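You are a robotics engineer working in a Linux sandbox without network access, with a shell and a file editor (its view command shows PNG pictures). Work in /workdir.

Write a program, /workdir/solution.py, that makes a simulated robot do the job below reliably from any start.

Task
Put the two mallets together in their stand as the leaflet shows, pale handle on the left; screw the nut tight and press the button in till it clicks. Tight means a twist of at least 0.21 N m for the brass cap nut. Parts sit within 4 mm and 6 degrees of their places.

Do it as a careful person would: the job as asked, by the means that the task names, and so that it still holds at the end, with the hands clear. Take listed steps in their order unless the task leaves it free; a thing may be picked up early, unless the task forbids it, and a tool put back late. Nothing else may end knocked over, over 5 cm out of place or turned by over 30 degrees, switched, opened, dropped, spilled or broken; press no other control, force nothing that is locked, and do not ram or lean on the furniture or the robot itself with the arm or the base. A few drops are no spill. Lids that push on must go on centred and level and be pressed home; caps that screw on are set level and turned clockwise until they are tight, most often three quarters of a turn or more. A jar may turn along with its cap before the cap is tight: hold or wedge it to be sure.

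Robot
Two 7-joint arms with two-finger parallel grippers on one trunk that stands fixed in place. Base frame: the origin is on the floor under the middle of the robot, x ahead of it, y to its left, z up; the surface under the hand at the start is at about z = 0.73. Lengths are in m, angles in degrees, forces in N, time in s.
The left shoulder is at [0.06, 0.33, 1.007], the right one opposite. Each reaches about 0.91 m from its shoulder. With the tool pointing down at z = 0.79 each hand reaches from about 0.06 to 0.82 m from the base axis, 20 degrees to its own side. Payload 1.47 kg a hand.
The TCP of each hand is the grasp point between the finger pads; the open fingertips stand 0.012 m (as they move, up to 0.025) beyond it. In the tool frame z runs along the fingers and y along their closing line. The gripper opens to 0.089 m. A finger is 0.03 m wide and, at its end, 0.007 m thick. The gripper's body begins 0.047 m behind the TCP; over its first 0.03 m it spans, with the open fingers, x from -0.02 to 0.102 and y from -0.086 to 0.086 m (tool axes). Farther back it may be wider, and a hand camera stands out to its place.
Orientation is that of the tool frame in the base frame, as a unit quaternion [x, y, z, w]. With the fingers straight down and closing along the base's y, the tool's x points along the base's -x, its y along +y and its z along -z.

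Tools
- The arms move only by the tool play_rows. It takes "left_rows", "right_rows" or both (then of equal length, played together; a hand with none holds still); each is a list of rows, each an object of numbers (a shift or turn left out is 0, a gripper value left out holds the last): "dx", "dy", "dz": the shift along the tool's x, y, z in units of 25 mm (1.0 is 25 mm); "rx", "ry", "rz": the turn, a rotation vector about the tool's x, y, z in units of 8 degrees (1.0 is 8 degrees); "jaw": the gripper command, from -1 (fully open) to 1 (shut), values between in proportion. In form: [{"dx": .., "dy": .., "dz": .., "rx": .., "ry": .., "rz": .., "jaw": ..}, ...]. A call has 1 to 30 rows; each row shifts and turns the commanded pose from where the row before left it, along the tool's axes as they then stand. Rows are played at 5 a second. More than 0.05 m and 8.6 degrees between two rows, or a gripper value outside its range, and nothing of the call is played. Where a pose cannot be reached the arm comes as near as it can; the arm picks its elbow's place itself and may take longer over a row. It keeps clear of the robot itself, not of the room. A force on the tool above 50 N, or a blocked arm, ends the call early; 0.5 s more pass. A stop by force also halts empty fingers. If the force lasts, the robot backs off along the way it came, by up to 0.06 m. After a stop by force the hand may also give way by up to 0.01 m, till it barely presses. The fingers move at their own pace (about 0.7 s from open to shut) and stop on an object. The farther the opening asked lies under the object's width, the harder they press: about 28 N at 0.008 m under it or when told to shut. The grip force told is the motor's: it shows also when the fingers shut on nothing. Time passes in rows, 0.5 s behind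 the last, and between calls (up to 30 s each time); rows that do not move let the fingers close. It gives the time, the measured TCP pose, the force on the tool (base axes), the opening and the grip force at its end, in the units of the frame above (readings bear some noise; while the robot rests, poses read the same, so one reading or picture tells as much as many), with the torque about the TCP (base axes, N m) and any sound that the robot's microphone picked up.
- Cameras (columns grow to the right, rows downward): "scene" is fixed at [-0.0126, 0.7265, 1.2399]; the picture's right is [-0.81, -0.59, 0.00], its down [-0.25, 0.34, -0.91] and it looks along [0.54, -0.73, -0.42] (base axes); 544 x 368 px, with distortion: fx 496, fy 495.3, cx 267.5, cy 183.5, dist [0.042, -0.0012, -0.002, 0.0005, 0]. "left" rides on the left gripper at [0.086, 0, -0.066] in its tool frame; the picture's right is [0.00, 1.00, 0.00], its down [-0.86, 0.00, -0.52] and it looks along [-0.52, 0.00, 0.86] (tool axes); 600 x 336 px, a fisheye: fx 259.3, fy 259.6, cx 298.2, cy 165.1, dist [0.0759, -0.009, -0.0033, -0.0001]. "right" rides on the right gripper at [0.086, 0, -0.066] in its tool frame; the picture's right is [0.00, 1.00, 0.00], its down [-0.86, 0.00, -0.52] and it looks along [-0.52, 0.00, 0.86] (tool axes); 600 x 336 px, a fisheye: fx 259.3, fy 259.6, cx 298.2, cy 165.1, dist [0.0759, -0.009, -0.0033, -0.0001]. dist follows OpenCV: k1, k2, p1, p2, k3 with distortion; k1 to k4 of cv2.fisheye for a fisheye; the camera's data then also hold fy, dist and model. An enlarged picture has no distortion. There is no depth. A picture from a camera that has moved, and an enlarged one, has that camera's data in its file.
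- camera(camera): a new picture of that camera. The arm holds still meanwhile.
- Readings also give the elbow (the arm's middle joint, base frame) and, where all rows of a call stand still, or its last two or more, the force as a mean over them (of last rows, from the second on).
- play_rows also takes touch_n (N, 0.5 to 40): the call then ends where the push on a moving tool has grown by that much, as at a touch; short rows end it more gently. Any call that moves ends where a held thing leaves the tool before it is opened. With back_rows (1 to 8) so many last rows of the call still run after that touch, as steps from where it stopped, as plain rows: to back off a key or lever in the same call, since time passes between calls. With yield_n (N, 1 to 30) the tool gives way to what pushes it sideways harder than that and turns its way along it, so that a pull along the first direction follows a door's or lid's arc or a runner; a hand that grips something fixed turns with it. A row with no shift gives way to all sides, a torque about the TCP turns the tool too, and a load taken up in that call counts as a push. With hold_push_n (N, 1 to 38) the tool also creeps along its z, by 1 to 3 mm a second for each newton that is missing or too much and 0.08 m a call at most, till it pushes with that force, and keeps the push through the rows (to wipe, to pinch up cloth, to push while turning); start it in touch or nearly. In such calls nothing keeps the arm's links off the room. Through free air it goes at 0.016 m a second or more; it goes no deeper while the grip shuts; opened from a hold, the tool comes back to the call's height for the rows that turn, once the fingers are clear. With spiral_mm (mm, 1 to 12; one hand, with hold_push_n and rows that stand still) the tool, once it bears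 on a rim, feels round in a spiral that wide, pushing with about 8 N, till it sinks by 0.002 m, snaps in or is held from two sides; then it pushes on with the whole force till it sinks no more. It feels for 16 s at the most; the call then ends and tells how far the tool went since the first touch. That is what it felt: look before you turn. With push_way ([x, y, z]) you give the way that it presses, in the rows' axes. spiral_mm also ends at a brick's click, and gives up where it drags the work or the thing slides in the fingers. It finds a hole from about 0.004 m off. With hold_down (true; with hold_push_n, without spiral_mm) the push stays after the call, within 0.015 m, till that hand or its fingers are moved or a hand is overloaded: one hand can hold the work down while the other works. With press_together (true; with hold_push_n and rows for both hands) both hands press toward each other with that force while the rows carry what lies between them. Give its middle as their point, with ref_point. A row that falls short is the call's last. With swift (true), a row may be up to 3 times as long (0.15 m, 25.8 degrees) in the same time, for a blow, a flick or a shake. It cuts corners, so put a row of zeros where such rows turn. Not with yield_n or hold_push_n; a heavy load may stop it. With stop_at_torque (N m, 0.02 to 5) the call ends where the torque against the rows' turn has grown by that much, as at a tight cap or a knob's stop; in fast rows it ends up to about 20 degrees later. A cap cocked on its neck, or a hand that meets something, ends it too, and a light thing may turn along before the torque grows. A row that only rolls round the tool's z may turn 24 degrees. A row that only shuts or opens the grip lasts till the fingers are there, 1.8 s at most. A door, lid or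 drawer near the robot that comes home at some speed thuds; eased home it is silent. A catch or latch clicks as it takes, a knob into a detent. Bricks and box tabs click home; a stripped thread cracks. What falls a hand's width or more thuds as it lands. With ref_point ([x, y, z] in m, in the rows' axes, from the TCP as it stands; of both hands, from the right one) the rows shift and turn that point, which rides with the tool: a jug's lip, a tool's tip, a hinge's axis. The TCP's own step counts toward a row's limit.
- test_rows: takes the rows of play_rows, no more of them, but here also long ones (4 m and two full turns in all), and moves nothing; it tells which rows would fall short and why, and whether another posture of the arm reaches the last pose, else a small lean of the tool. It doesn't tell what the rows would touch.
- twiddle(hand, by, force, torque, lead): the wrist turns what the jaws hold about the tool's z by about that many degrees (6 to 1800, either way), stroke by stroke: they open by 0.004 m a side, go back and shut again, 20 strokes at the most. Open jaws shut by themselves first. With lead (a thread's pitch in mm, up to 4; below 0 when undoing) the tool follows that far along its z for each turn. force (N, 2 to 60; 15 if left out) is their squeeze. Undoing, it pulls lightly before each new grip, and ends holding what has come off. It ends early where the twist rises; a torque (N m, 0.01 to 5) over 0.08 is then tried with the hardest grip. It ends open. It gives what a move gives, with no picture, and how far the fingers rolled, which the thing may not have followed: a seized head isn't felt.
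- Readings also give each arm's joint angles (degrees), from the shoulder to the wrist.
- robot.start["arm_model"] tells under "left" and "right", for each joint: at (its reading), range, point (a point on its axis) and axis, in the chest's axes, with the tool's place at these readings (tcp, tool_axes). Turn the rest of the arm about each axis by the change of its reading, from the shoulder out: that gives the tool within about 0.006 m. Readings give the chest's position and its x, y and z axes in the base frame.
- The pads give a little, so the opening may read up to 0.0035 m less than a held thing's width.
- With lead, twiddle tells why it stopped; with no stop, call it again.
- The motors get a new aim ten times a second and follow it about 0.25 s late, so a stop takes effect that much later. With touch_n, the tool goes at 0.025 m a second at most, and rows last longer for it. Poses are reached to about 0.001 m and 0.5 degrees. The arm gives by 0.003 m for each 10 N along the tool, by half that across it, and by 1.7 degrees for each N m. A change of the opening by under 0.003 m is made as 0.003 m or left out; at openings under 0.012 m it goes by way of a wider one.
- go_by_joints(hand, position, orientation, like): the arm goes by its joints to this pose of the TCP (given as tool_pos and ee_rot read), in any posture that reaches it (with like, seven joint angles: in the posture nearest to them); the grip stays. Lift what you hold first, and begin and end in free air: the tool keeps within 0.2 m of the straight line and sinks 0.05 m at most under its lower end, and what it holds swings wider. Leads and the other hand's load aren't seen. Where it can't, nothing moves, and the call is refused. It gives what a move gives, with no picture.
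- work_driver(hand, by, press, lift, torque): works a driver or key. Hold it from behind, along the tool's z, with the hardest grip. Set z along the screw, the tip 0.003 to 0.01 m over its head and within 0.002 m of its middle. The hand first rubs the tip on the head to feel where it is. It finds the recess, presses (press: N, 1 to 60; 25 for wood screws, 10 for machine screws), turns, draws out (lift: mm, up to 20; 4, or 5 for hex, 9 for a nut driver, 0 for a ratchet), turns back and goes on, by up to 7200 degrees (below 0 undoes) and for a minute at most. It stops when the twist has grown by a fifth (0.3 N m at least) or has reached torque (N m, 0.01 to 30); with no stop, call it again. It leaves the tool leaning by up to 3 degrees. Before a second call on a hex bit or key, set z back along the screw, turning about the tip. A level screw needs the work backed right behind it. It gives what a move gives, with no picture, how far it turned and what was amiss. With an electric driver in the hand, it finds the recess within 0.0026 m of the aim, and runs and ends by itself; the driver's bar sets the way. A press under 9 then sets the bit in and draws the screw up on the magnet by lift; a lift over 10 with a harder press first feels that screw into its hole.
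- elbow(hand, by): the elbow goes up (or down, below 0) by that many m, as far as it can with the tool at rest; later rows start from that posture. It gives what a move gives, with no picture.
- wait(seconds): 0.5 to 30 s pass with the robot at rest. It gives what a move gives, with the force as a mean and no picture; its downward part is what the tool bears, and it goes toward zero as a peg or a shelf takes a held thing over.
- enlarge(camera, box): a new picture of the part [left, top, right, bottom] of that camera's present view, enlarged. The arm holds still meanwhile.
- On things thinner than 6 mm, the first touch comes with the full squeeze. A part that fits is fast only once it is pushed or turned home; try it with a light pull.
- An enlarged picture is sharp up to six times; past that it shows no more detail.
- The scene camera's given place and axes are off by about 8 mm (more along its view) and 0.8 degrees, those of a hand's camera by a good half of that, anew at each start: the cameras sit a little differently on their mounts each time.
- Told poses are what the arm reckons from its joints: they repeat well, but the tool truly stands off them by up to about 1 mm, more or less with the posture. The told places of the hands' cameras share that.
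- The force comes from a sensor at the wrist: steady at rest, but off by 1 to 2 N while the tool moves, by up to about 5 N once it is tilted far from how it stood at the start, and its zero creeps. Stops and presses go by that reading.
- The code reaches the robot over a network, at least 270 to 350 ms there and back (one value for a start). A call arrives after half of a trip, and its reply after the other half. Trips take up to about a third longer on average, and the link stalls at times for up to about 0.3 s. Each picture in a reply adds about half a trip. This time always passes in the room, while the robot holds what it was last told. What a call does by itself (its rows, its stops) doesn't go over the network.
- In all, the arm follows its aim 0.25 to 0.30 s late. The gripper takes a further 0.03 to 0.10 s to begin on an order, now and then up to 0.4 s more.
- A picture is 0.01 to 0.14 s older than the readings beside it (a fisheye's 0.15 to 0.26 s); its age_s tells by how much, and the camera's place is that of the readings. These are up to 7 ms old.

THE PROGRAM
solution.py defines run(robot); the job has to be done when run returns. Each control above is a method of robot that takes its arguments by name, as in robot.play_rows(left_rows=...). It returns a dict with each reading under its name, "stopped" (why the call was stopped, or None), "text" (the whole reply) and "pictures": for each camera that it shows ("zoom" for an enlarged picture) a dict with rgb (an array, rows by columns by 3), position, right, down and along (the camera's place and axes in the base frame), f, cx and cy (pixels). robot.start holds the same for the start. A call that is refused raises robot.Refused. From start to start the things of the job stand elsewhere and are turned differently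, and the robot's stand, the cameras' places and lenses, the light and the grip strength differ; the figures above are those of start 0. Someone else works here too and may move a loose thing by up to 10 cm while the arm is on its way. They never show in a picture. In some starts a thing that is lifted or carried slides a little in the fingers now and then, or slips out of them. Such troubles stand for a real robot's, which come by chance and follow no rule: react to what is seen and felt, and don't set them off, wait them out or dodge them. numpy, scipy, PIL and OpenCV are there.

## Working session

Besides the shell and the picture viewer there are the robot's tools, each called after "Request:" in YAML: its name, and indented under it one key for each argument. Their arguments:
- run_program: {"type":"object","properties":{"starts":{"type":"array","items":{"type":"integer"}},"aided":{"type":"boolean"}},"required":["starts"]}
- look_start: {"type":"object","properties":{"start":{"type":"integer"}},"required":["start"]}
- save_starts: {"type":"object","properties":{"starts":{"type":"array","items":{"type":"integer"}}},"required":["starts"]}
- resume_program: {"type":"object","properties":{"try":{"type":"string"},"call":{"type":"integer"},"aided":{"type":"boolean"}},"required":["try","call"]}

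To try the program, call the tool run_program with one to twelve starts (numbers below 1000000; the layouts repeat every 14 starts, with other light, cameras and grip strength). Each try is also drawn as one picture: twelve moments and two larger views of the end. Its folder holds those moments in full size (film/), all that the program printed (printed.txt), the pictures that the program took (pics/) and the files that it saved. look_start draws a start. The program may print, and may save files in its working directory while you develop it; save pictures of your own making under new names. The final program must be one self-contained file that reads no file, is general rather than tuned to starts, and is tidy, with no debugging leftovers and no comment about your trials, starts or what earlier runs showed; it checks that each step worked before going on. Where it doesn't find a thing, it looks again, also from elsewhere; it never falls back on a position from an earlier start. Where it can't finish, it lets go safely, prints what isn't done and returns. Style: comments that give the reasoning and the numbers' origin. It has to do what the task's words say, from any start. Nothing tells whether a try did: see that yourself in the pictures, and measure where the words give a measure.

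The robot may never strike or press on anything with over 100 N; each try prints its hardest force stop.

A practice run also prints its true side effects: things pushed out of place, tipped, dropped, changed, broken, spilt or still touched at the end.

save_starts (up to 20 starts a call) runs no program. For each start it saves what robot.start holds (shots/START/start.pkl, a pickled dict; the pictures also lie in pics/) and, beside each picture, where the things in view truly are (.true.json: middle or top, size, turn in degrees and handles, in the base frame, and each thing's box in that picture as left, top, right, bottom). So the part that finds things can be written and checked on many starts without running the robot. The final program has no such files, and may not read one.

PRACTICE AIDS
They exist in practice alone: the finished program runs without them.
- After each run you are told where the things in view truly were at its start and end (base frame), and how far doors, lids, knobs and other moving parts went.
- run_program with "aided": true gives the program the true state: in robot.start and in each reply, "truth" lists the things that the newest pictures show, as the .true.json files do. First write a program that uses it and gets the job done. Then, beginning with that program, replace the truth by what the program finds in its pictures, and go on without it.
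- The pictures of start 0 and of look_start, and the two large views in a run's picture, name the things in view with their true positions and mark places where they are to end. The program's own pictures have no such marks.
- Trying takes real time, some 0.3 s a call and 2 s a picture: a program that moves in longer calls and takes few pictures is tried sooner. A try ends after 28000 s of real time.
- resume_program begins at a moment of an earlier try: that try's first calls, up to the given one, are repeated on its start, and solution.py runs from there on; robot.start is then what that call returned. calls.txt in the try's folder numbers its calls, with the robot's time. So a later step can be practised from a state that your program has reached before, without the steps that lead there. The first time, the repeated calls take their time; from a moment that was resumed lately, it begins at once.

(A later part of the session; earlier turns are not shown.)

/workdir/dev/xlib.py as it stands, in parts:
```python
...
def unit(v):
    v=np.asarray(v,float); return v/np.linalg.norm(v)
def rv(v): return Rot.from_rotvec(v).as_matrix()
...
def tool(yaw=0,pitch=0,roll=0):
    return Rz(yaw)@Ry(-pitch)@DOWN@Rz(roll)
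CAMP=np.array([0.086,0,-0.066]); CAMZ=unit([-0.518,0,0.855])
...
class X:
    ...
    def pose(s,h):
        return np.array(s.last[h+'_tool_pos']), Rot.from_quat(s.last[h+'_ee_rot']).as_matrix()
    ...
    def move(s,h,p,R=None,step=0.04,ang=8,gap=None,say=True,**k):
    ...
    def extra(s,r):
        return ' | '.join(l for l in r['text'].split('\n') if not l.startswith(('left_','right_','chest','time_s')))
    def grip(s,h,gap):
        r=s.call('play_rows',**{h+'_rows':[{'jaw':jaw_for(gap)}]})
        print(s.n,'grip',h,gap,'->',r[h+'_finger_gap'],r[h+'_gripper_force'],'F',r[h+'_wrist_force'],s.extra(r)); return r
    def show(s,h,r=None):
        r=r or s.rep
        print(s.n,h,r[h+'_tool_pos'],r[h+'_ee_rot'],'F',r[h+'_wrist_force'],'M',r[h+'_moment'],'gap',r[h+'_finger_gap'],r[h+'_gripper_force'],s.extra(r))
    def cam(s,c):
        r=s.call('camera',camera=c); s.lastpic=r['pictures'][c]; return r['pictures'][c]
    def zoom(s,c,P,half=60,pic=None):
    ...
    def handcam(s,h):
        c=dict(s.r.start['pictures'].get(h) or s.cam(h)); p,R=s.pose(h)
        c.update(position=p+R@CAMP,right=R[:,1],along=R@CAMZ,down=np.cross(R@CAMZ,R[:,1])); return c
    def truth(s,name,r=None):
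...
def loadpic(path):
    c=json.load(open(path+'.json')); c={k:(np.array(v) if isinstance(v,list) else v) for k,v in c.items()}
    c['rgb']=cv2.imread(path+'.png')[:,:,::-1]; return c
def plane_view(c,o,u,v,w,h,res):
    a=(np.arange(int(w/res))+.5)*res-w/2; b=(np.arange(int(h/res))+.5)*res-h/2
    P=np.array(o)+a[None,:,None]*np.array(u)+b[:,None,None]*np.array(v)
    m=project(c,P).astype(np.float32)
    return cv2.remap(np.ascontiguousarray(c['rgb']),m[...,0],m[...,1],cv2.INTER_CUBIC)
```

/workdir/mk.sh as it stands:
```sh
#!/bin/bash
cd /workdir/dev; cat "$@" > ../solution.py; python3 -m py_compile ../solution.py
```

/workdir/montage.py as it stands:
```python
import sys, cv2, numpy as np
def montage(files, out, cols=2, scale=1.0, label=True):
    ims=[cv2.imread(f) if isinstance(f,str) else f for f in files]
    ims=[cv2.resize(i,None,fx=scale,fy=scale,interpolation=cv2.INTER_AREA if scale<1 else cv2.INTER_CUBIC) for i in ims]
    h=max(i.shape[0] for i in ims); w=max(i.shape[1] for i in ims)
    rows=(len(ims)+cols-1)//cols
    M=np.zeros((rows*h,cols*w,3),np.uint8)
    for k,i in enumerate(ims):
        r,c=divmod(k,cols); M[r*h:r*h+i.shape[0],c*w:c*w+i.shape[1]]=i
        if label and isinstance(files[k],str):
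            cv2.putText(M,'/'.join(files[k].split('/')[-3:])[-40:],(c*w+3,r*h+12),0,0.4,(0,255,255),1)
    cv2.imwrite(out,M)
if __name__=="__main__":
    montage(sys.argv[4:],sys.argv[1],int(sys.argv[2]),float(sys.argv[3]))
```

View /workdir/m.png

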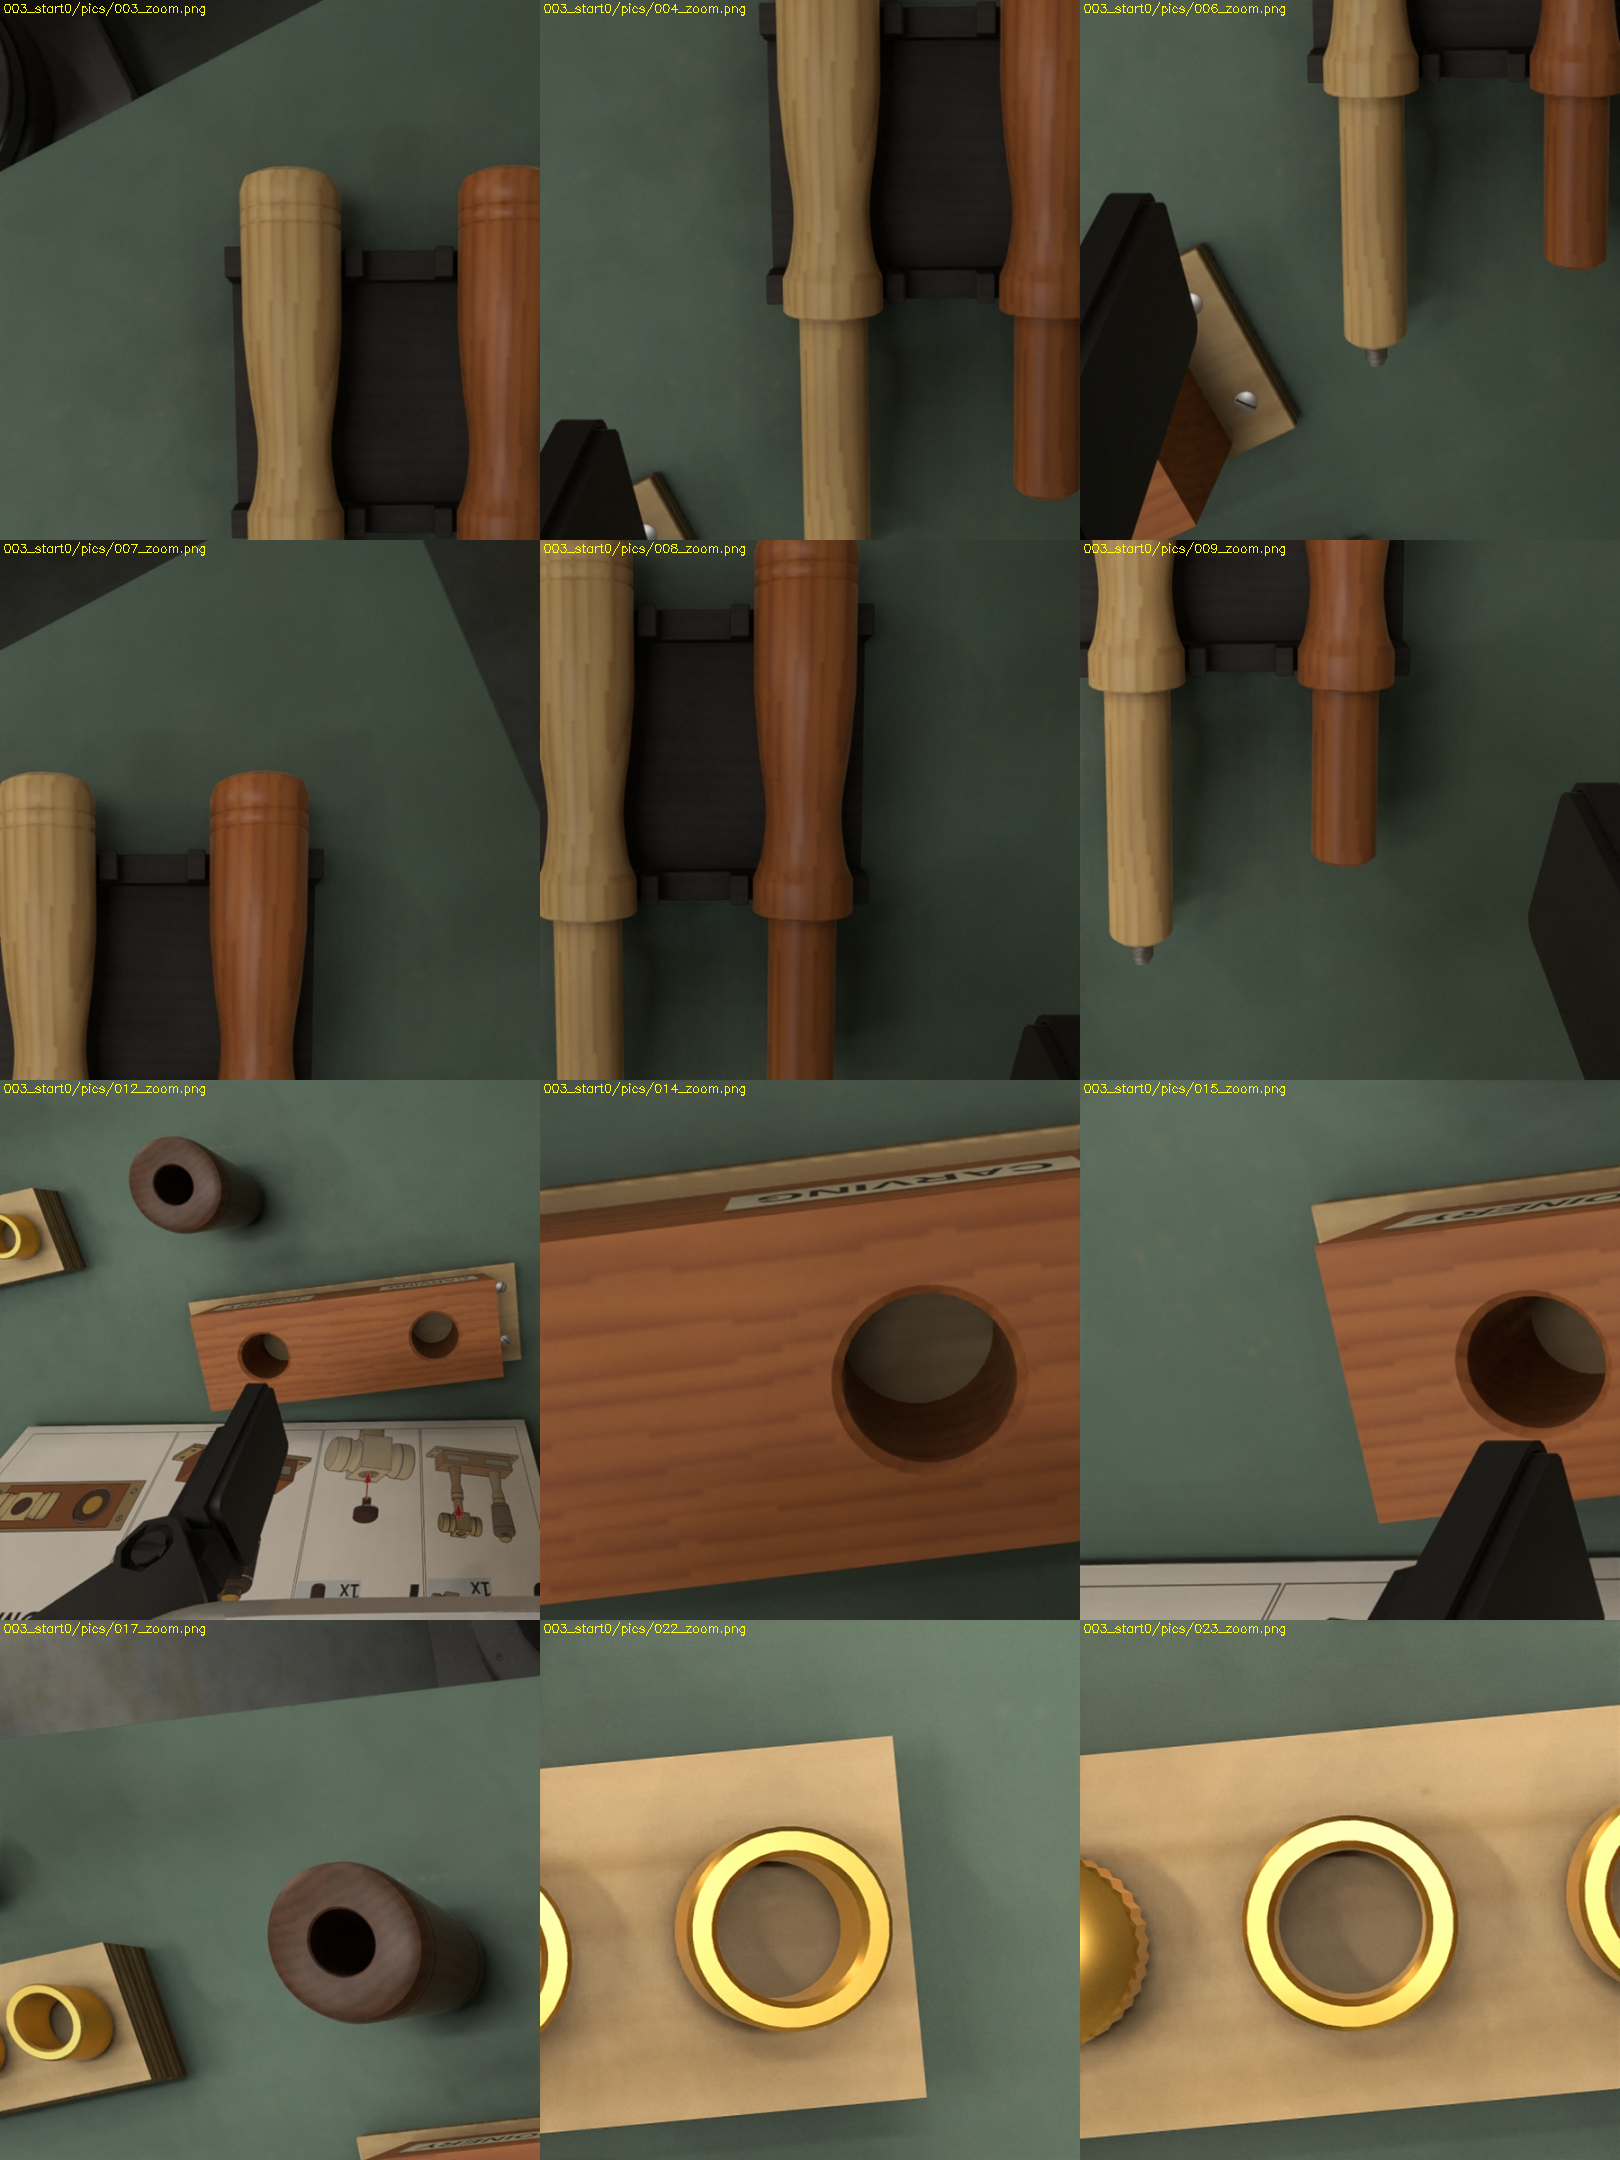

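View /workdir/m2.png

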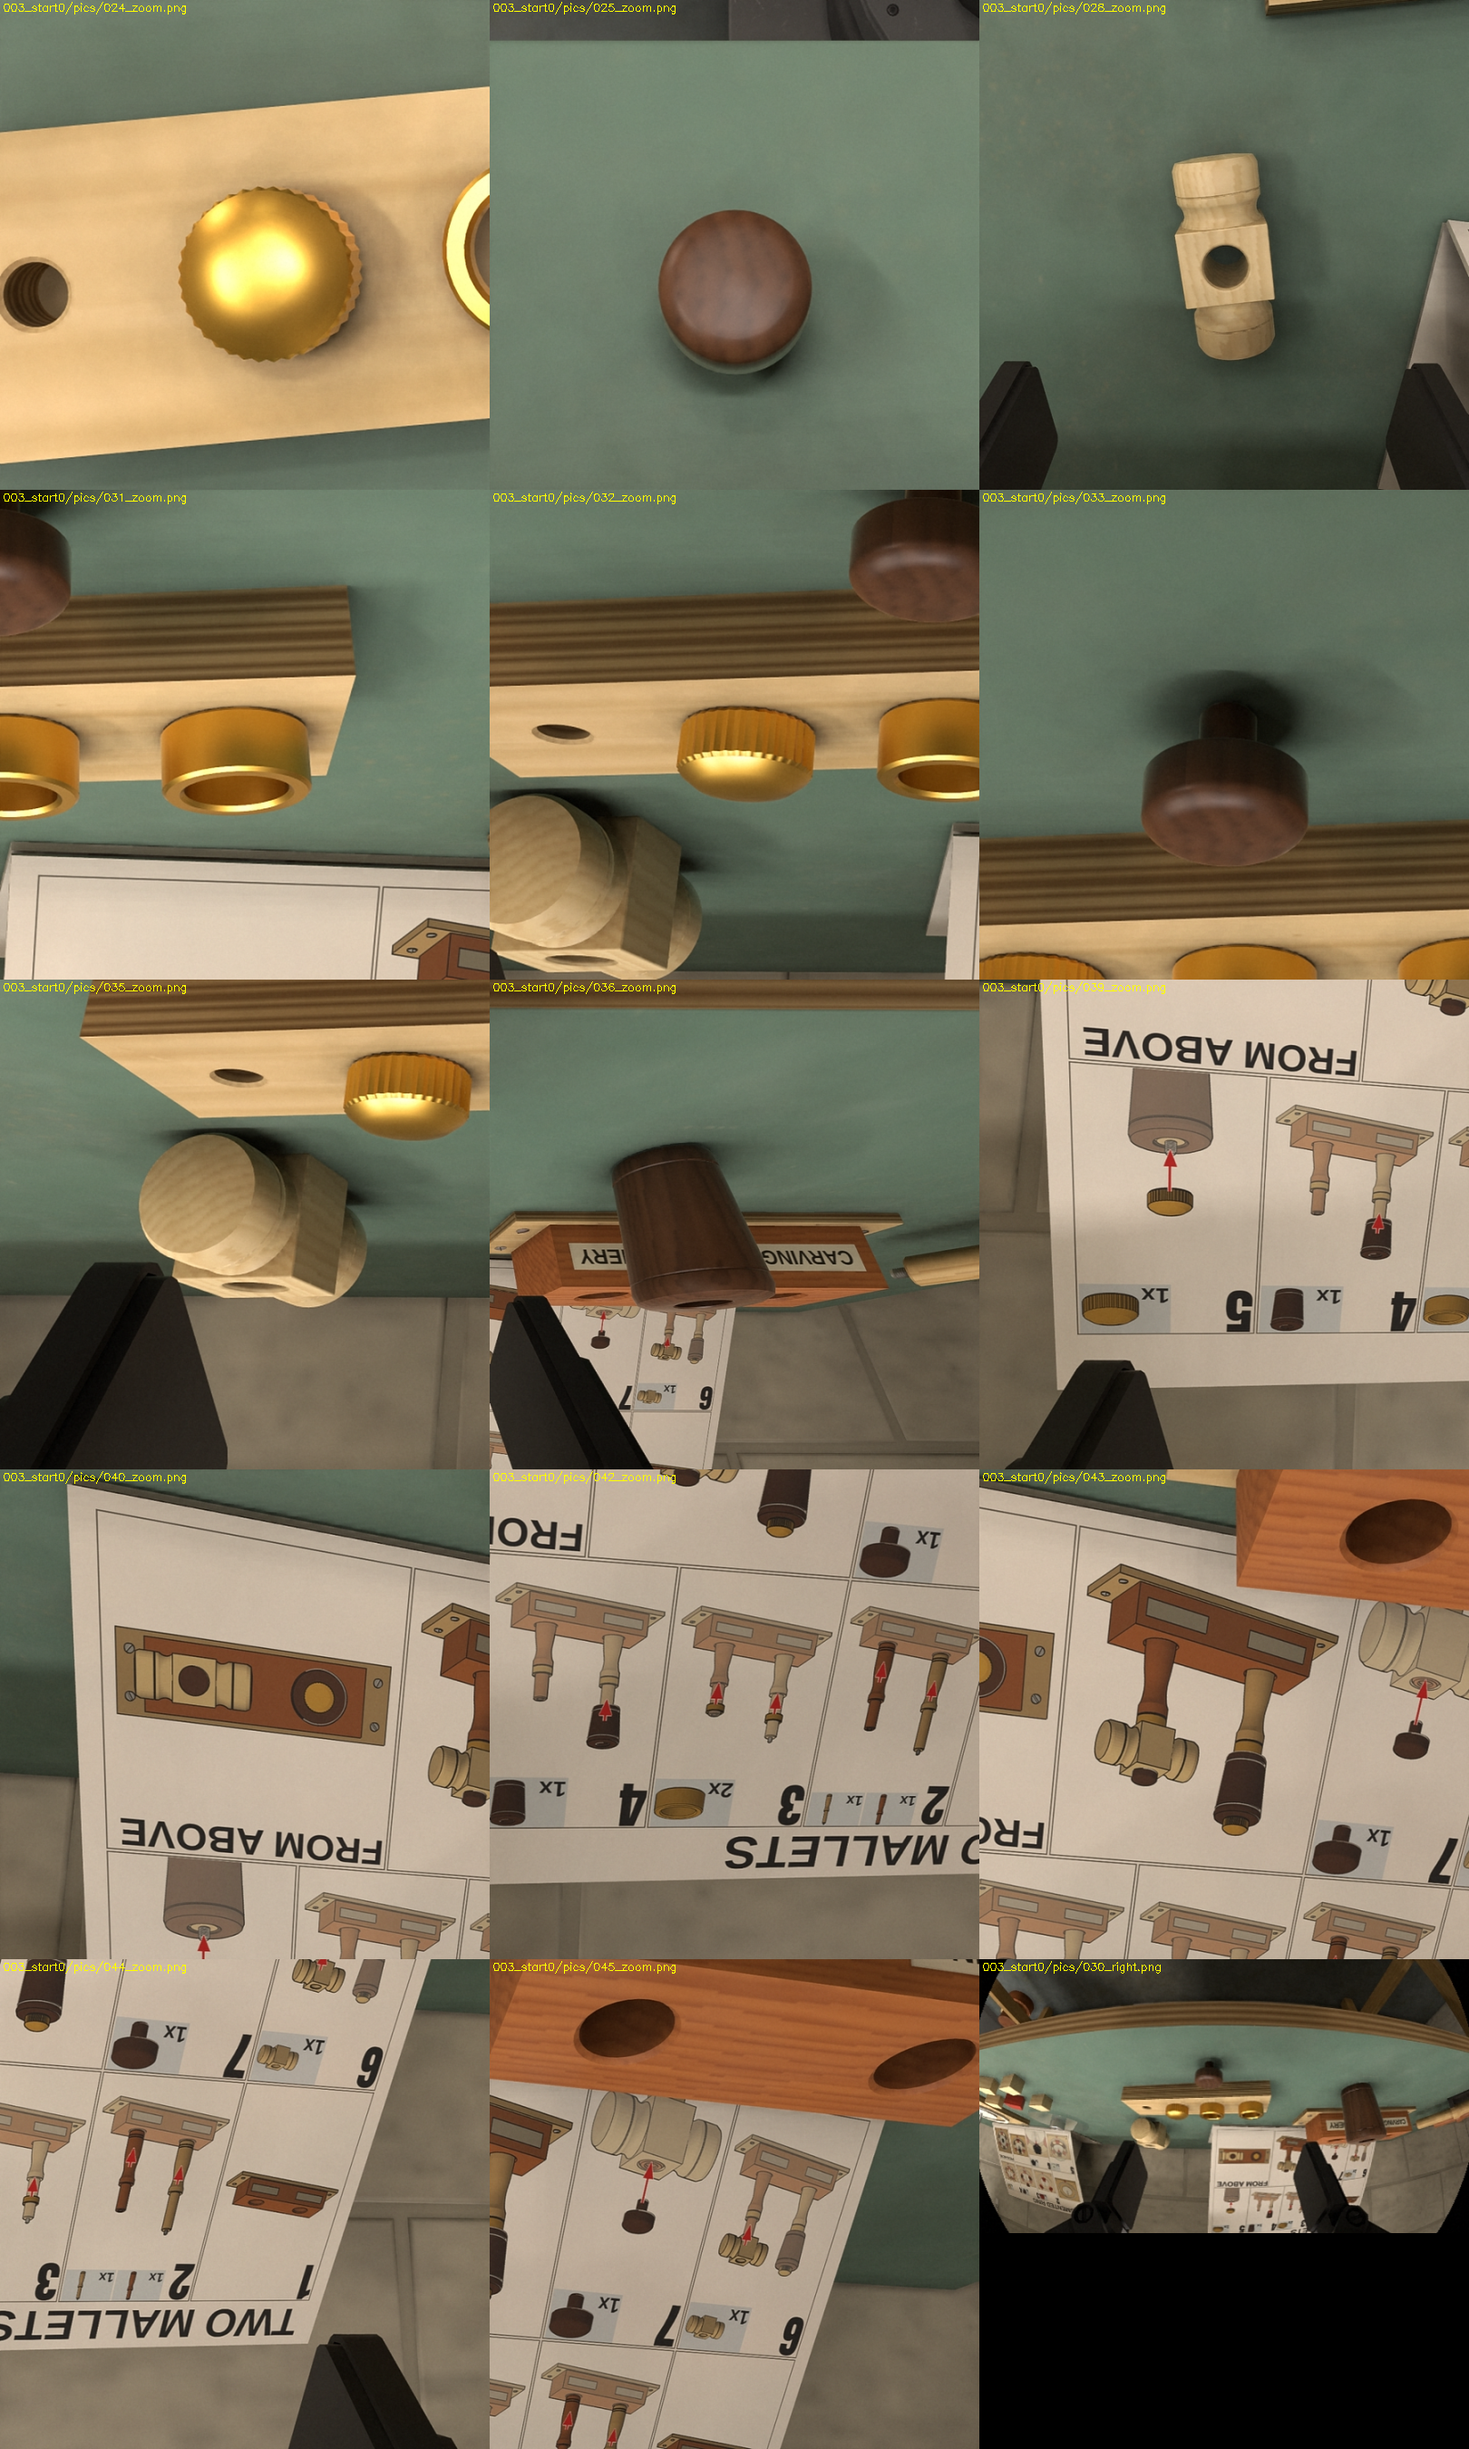

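```bash
cd /workdir/dev; cat > t1.py <<'EOF'
from xlib import *
import sys; sys.path.insert(0,'..')
from montage import montage
P='../runs/003_start0/pics/'
def ray(c,u):
    d=np.array([(u[0]-c['cx'])/c['f'],(u[1]-c['cy'])/c['f'],1])@np.array([c['right'],c['down'],c['along']]); return c['position'],unit(d)
def tri(obs):
    A=np.zeros((3,3));b=np.zeros(3)
    for c,u in obs:
        o,d=ray(c,u); M=np.eye(3)-np.outer(d,d); A+=M; b+=M@o
    return np.linalg.solve(A,b)
a=loadpic(P+'012_zoom'); b=loadpic(P+'045_zoom'); s=loadpic('../runs/002_start0/pics/006_zoom')
print({k:v for k,v in a.items() if k!='rgb'})
print(tri([(a,(265/.9,275/.9)),(s,(887-544,470-371)),(b,((633*1620/1484-540)/.9,(2048*1620/1484-2160)/.9))]))
print(tri([(a,(434/.9,254/.9)),(s,(732-544,555-371)),(b,((934*1620/1484-540)/.9,(2085*1620/1484-2160)/.9))]))
ims=[]
for i in range(14):
    st=pickle.load(open(f'../shots/{i}/start.pkl','rb'))
    im=plane_view(st['pictures']['left'],[0.65,0.1,0.78],[0,-1,0],[-1,0,0],0.6,0.4,0.0015)[:,:,::-1].copy()
    for y in np.arange(-0.1,0.41,0.1): u=int((0.4-y)/0.0015); cv2.line(im,(u,0),(u,300),(255,255,0) if abs(y)>.01 else (0,0,255),1)
    for x in np.arange(0.5,0.85,0.1): v=int((0.85-x)/0.0015); cv2.line(im,(0,v),(400,v),(255,255,0) if abs(x-.6)>.01 else (0,0,255),1)
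    cv2.putText(im,str(i),(5,20),0,.7,(0,255,255),2); ims.append(im)
montage(ims,'../m.png',4)
EOF
python3 t1.py
```

```text
{'position': array([0.5589, 0.1223, 1.0224]), 'right': array([0.11  , 0.9939, 0.0066]), 'down': array([ 0.9781, -0.1094,  0.1768]), 'along': array([ 0.1764, -0.0129, -0.9842]), 'f': 413.8, 'cx': 459.2, 'cy': 246.7, 'age_s': 0.238}
[0.6252 0.0122 0.7915]
[0.6243 0.1279 0.7918]
```

View /workdir/m.png

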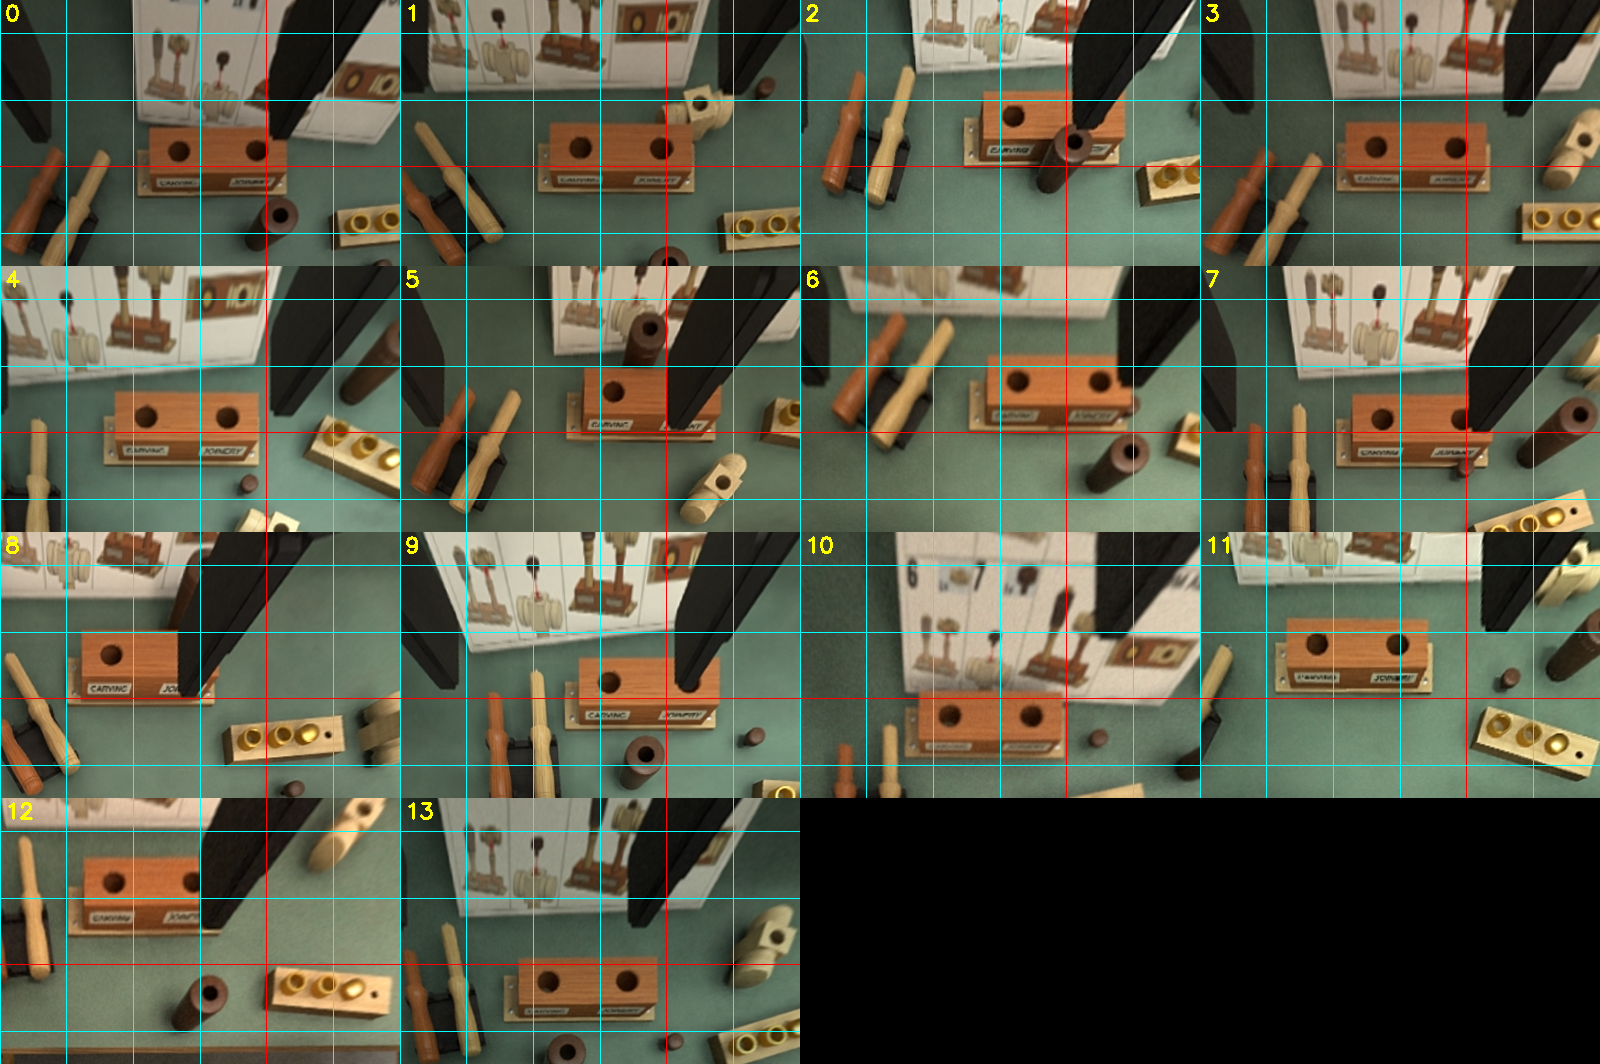

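```bash
cd /workdir/dev; cat >> xlib.py <<'EOF'

def rodrigues(a,t):
    K=np.array([[0,-a[2],a[1]],[a[2],0,-a[0]],[-a[1],a[0],0]])
    return np.eye(3)+np.sin(t)[:,None,None]*K+(1-np.cos(t))[:,None,None]*(K@K)
class Kin:
    def __init__(s,start,h):
        m=start['arm_model'][h]; C=np.array(start['chest axes']).T; o=np.array(start['chest position'])
        s.at=np.radians(m['at']); s.lo,s.hi=np.radians(m['range']).T
        s.pt=np.array(m['point'])@C.T+o; s.ax=np.array([unit(a) for a in m['axis']])@C.T
        s.tcp=C@m['tcp']+o; s.R=C@Rot.from_matrix(np.array(m['tool_axes']).T).as_matrix()
    def fk(s,q):
        q=np.atleast_2d(q); n=len(q); R=np.tile(np.eye(3),(n,1,1)); t=np.zeros((n,3)); P=[];A=[]
        for j in range(7):
            p=R@s.pt[j]+t; P.append(p); A.append(R@s.ax[j])
            R=R@rodrigues(s.ax[j],q[:,j]-s.at[j]); t=p-R@s.pt[j]
        return R@s.tcp+t,R@s.R,np.stack(P,1),np.stack(A,1)
    def ik(s,p,R,q0,rest=None,it=60):
        p=np.atleast_2d(p); R=R.reshape(-1,3,3); q=np.broadcast_to(q0,(len(p),7)).copy()
        for i in range(it):
            x,Rx_,P,A=s.fk(q)
            e=np.c_[p-x,0.3*Rot.from_matrix(R@Rx_.transpose(0,2,1)).as_rotvec()]
            J=np.concatenate([np.cross(A,x[:,None]-P),0.3*A],2).transpose(0,2,1)
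            Ji=J.transpose(0,2,1)@np.linalg.inv(J@J.transpose(0,2,1)+4e-4*np.eye(6))
            d=(Ji@e[...,None])[...,0]
            if rest is not None and i<it-10:
                g=0.3*(rest-q); d+=g-(Ji@(J@g[...,None]))[...,0]
            q=np.clip(q+d/np.maximum(1,np.abs(d).max(1,keepdims=True)/0.3),s.lo,s.hi)
        return q,np.linalg.norm(e,axis=1)
_call=X.call
def call(s,name,**k):
    r=_call(s,name,**k); s.log.append((name,k,{a:b for a,b in r.items() if a!='pictures'}))
    pickle.dump((({a:b for a,b in s.r.start.items() if a!='pictures'}),s.log),open('log.pkl','wb')); return r
X.call=call
def q_of(r,h): return np.radians(r[h+'_joint angles'])
def gj(s,h,p,R,like=None):
    k={} if like is None else dict(like=[float(v) for v in np.degrees(like)])
    t=s.last['time_s']
    try: r=s.call('go_by_joints',hand=h,position=[float(v) for v in p],orientation=[float(v) for v in Rot.from_matrix(R).as_quat()],**k)
    except s.r.Refused as e: print('refused',e); return None
    p1,R1=s.pose(h)
    print(s.n,'gj',h,np.array(p),'err',(p1-p)*1000,'%.2f'%np.degrees(Rot.from_matrix(R.T@R1).magnitude()),'dt %.1f'%(r['time_s']-t),r[h+'_joint angles'],k.get('like') and np.round(k['like']),s.extra(r)); return r
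X.gj=gj
EOF
cat > t2.py <<'EOF'
from xlib import *
st=pickle.load(open('../shots/0/start.pkl','rb'))
for h in ['left','right']:
    K=Kin(st,h); print(h, 'zero', *K.fk(np.zeros(7)),sep='\n')
K=Kin(st,'left'); print(K.fk(np.radians([141.1, -78.6, -77.4, 75.3, -74.7, 129.1, -163.9]))[0])
for i in range(14):
    st=pickle.load(open(f'../shots/{i}/start.pkl','rb')); print(st['left_joint angles'],st['right_joint angles'],Kin(st,'left').fk(np.zeros(7))[0])
EOF
python3 t2.py
```

```text
left
zero
[[-0.0407  0.33    1.8893]]
[[[-1.     -0.0003  0.0001]
  [ 0.0003 -1.      0.    ]
  [ 0.0001  0.      1.    ]]]
[[[ 0.0602  0.3301  1.007 ]
  [ 0.0602  0.3301  1.007 ]
  [ 0.0602  0.3301  1.3   ]
  [ 0.1127  0.3301  1.3   ]
  [ 0.0353  0.3301  1.6426]
  [ 0.0353  0.3301  1.6426]
  [-0.0407  0.3301  1.7395]]]
[[[ 0.      0.     -1.    ]
  [ 0.0003  1.      0.    ]
  [-0.      0.0001 -1.    ]
  [ 0.0002  1.     -0.    ]
  [ 0.      0.     -1.    ]
  [ 0.0002  1.     -0.    ]
  [-0.0001 -0.     -1.    ]]]
right
zero
[[-0.041  -0.3299  1.8894]]
[[[-1.     -0.0002 -0.    ]
  [ 0.0002 -1.      0.    ]
  [-0.      0.      1.    ]]]
[[[ 0.06   -0.3299  1.007 ]
  [ 0.06   -0.3299  1.007 ]
  [ 0.06   -0.3299  1.3   ]
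  [ 0.1125 -0.3299  1.3   ]
  [ 0.0349 -0.3299  1.6425]
  [ 0.0349 -0.3299  1.6425]
  [-0.041  -0.3299  1.7396]]]
[[[ 0.      0.      1.    ]
  [ 0.0002  1.      0.    ]
  [ 0.      0.      1.    ]
  [ 0.0002  1.      0.    ]
  [-0.      0.0001  1.    ]
  [ 0.0002  1.     -0.0001]
  [-0.      0.      1.    ]]]
[[0.5742 0.3204 0.9203]]
[39.8, -12.3, -13.3, 120.8, -3.0, 71.3, -152.3] [80.9, -30.6, -46.3, 117.8, -21.9, 84.9, -139.1] [[-0.0407  0.33    1.8893]]
[54.5, -10.9, -24.9, 112.4, -4.7, 77.6, -149.0] [60.3, -23.2, -21.7, 118.5, -8.4, 83.2, -138.8] [[-0.0408  0.3302  1.8896]]
[39.0, -18.1, -15.2, 122.1, -4.8, 75.4, -154.3] [82.7, -27.4, -47.6, 114.8, -20.0, 84.7, -139.5] [[-0.041   0.33    1.8895]]
[27.3, -6.0, 2.1, 112.2, 0.2, 73.8, -150.6] [-65.3, -38.5, 53.1, 126.6, 30.3, 80.4, 155.4] [[-0.0409  0.3298  1.8892]]
[38.8, -16.8, -15.0, 125.4, -4.5, 70.9, -154.1] [92.3, -40.1, -65.6, 118.9, -36.4, 82.1, -141.2] [[-0.041   0.3302  1.889 ]]
[39.4, -14.6, -14.2, 122.6, -3.8, 71.6, -153.2] [89.3, -34.2, -63.7, 118.9, -30.8, 79.5, -143.6] [[-0.0407  0.3299  1.8894]]
[40.1, -12.9, -13.6, 117.4, -3.1, 75.2, -152.4] [77.5, -37.1, -43.3, 119.8, -24.5, 89.0, -139.2] [[-0.041   0.33    1.8895]]
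[38.3, -18.0, -15.4, 127.7, -5.0, 69.8, -154.6] [58.5, -27.5, -21.3, 121.3, -9.7, 84.6, -139.7] [[-0.0411  0.3302  1.8892]]
[54.9, -24.5, -41.9, 129.7, -17.2, 69.9, -158.3] [25.3, -3.5, 5.5, 114.0, 0.4, 69.4, -149.3] [[-0.0409  0.3298  1.8893]]
[43.1, -8.0, -14.7, 121.0, -2.2, 66.7, -150.6] [68.3, -28.8, -53.4, 123.0, -23.5, 76.3, -155.6] [[-0.0411  0.3301  1.8893]]
[37.5, -20.4, -14.6, 116.6, -5.0, 83.0, -155.7] [58.7, -27.0, -21.3, 120.8, -9.7, 84.6, -139.3] [[-0.0409  0.33    1.8891]]
[36.9, -22.0, -14.8, 117.2, -5.5, 84.2, -156.3] [83.3, -20.4, -52.2, 124.5, -17.2, 69.3, -140.9] [[-0.0413  0.33    1.8894]]
[54.7, -28.2, -39.5, 123.6, -17.9, 79.4, -158.1] [22.4, 1.2, 5.2, 101.3, -0.1, 77.5, -152.3] [[-0.0411  0.3301  1.8894]]
[77.0, -24.3, -54.3, 122.2, -20.4, 73.6, -148.7] [83.4, -27.2, -49.0, 117.7, -20.4, 81.4, -139.1] [[-0.0408  0.33    1.8894]]
```

```bash
cd /workdir/dev; cat >> xlib.py <<'EOF'
def view_pose(P,dist,yaw,tilt,roll):
    """camera axis leans `tilt` from vertical toward azimuth yaw; roll about the optical axis (0: camera on near side)"""
    R=tool(yaw,tilt-31.2); a=R@CAMZ; R=rv(a*np.radians(roll))@R
    return np.array(P)-dist*a-R@CAMP,R
REST=np.radians([0,10,0,100,0,60,0])
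def solve(s,h,p,R):
    K=Kin(s.r.start,h); sg=-1 if h=='left' else 1
    az=np.arctan2(p[1]-K.pt[0][1],p[0]-0.06)
    seeds=np.tile(REST,(3,1)); seeds[:,0]=sg*az; seeds[:,6]=[-2,0,2]
    q,e=K.ik(np.tile(p,(3,1)),np.tile(R,(3,1,1)),seeds,rest=seeds*[1,1,1,1,1,1,0])
    i=np.argmin(e*1000+0.1*np.abs(q-seeds*[1,1,1,1,1,1,0]).sum(1)); 
    if e[i]>0.002: print('no ik',p,e)
    return q[i]
def goto(s,h,p,R): return s.gj(h,p,R,solve(s,h,np.array(p),R))
X.goto=goto
def savepic(s,h,p,name):
    pickle.dump(dict(pic=p,pose=s.pose(h),truth=s.rep.get('truth')),open(name+'.pkl','wb'))
X.savepic=savepic
EOF
cat > e2.py <<'EOF'
def run(robot):
    x=X(robot)
    A=np.array([0.66,0.1,0.79])
    for h,sg in (('left',-1),('right',1)):
        yaw=-15 if h=='left' else 35
        for i,(d,tilt,roll) in enumerate([(0.33,30,20),(0.33,30,90),(0.33,30,180),(0.28,5,180)]):
            p,R=view_pose(A,d,yaw,tilt,sg*roll)
            x.goto(h,p,R)
            x.savepic(h,x.cam(h),f'{h}{i}f')
            r=x.call('enlarge',camera=h,box=[150,15,450,315]); x.savepic(h,r['pictures']['zoom'],f'{h}{i}z')
        x.goto(h,[0.35,-0.3*sg,1.05],tool(0,20,180))
    if True:
        x.goto('left',[0.45,0.1,1.0],tool(0,0,90))
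        x.goto('right',[0.45,-0.25,0.98],tool(90,115,180))
        x.savepic('right',x.cam('right'),'g0'); x.show('left')
        x.grip('left',0.03)
        x.savepic('right',x.cam('right'),'g1')
        x.move('left',[0.45,0.1,1.0],tool(0,0,180))
        x.savepic('right',x.cam('right'),'g2')
        x.grip('left',0.089)
        x.savepic('right',x.cam('right'),'g3')
EOF
/workdir/mk.sh xlib.py e2.py
```

```text
(no output)
```

Request:
run_program:
  starts: [0]
  aided: true

```text
start 0: the program crashed; ended at 38 s after 29 calls; force stops 0; side effects: none; picture: runs/004_start0/film.png
truly, at the start (base frame, m): pale studded handle middle [0.548, 0.295, 0.758], turned -116.0 degrees; brass ferrule middle [0.52, -0.163, 0.757], turned -85.0 degrees; dark tapered head middle [0.509, -0.011, 0.767], turned -11.0 degrees; brown bored handle middle [0.562, 0.366, 0.758], turned -116.0 degrees; brass ferrule middle [0.525, -0.213, 0.757], turned -85.0 degrees; pale cross head middle [0.691, -0.347, 0.753], turned -173.0 degrees; brass cap nut middle [0.529, -0.26, 0.758], turned -85.0 degrees; dark wooden button middle [0.452, -0.213, 0.742], turned 68.0 degrees; fittings block middle [0.527, -0.235, 0.74], turned -85.0 degrees; handle cradle middle [0.528, 0.344, 0.741], turned -116.0 degrees; mallet leaflet middle [0.792, -0.021, 0.863], turned -96.0 degrees
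truly, at the end (base frame, m): pale studded handle middle [0.548, 0.295, 0.758], turned -116.0 degrees; brass ferrule middle [0.52, -0.163, 0.757], turned -85.0 degrees; dark tapered head middle [0.509, -0.011, 0.767], turned -11.0 degrees; brown bored handle middle [0.562, 0.366, 0.758], turned -116.0 degrees; brass ferrule middle [0.525, -0.213, 0.757], turned -85.0 degrees; pale cross head middle [0.691, -0.347, 0.753], turned -173.0 degrees; brass cap nut middle [0.529, -0.26, 0.758], turned -85.0 degrees; dark wooden button middle [0.452, -0.213, 0.742], turned 68.0 degrees; fittings block middle [0.527, -0.235, 0.74], turned -85.0 degrees; handle cradle middle [0.528, 0.344, 0.741], turned -116.0 degrees; pale segment middle [0.475, -0.519, 0.741], turned -80.0 degrees; mallet leaflet middle [0.792, -0.021, 0.863], turned -96.0 degrees; pale segment middle [0.547, -0.519, 0.741], turned -82.0 degrees; pale segment middle [0.475, -0.597, 0.741], turned -106.0 degrees
1 gj left [0.5838 0.1344 1.0068] err [ 0.2086 -0.455  -0.2874] 0.19 dt 1.7 [0.8, 16.3, 18.4, 91.4, 5.3, 72.2, -161.0] [   1.   16.   18.   92.    6.   72. -161.] 
4 gj left [0.5596 0.1677 0.9883] err [ 0.0392  0.4443 -0.0914] 0.19 dt 3.3 [7.7, -2.6, -0.5, 126.6, 54.1, 45.0, -142.6] [  16.   -3.   -8.  127.   54.   45. -142.] 
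7 gj left [0.5165 0.1385 0.9686] err [-0.6572 -0.5622 -0.1084] 0.22 dt 4.6 [23.8, -2.4, 10.3, 158.1, 26.8, -38.9, -11.7] [ 26.  -2.   8. 158.  27. -38. -12.] 
10 gj left [0.607  0.1142 0.9649] err [-0.1345  0.0079  0.1311] 0.28 dt 3.2 [25.6, 4.8, -4.7, 127.5, -15.9, 11.8, 20.5] [ 25.   5.  -4. 127. -16.  12.  20.] 
13 gj left [0.35 0.3  1.05] err [ 0.   0.4 -0.5] 0.22 dt 3.2 [4.6, -55.9, 2.1, 152.0, -0.3, 63.9, 6.2] [  5. -56.   2. 152.  -0.  64.   6.] 
14 gj right [0.6001 0.0417 1.0068] err [-0.6374  0.348  -0.3874] 0.29 dt 2.6 [17.4, 43.5, 27.0, 52.1, -8.0, 86.8, -160.1] [  18.   44.   27.   52.   -8.   87. -160.] 
17 gj right [0.5888 0.0021 0.9883] err [ 0.3424 -0.5722 -0.1914] 0.15 dt 3.2 [5.7, 17.7, 18.5, 102.6, 44.0, 48.2, -137.8] [   6.   18.   18.  102.   44.   49. -138.] 
20 gj right [0.5383 0.0148 0.9686] err [-0.7688 -0.1629  0.2916] 0.17 dt 4.8 [36.5, 10.4, 0.5, 141.0, 3.6, -32.5, -2.0] [ 37.  11.  -0. 141.   3. -33.  -1.] 
23 gj right [0.6151 0.0685 0.9649] err [ 0.1173 -0.1485 -0.0689] 0.31 dt 3.1 [35.9, 21.2, -0.3, 105.5, -0.6, 17.0, 1.3] [ 36.  21.  -1. 105.  -1.  17.   1.] 
26 gj right [ 0.35 -0.3   1.05] err [-0.1 -0.2  0.3] 0.22 dt 3.6 [4.6, -55.9, 2.1, 151.9, -0.3, 64.0, 6.4] [  5. -56.   2. 152.  -0.  64.   6.] 
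27 gj left [0.45 0.1  1.  ] err [ 0.1  0.2 -0.4] 0.23 dt 3.3 [23.6, -4.3, 6.6, 116.3, 0.6, 68.0, 120.1] [ 27.  -4.   4. 116.   0.  68. 120.] 
refused it found no way there; nothing moved
Traceback (most recent call last):
  File "solution.py", line 160, in run
    x.savepic('right',x.cam('right'),'g0'); x.show('left')
                                            ~~~~~~^^^^^^^^
  File "solution.py", line 50, in show
    print(s.n,h,r[h+'_tool_pos'],r[h+'_ee_rot'],'F',r[h+'_wrist_force'],'M',r[h+'_moment'],'gap',r[h+'_finger_gap'],r[h+'_gripper_force'],s.extra(r))
                ~^^^^^^^^^^^^^^^
KeyError: 'left_tool_pos'
```

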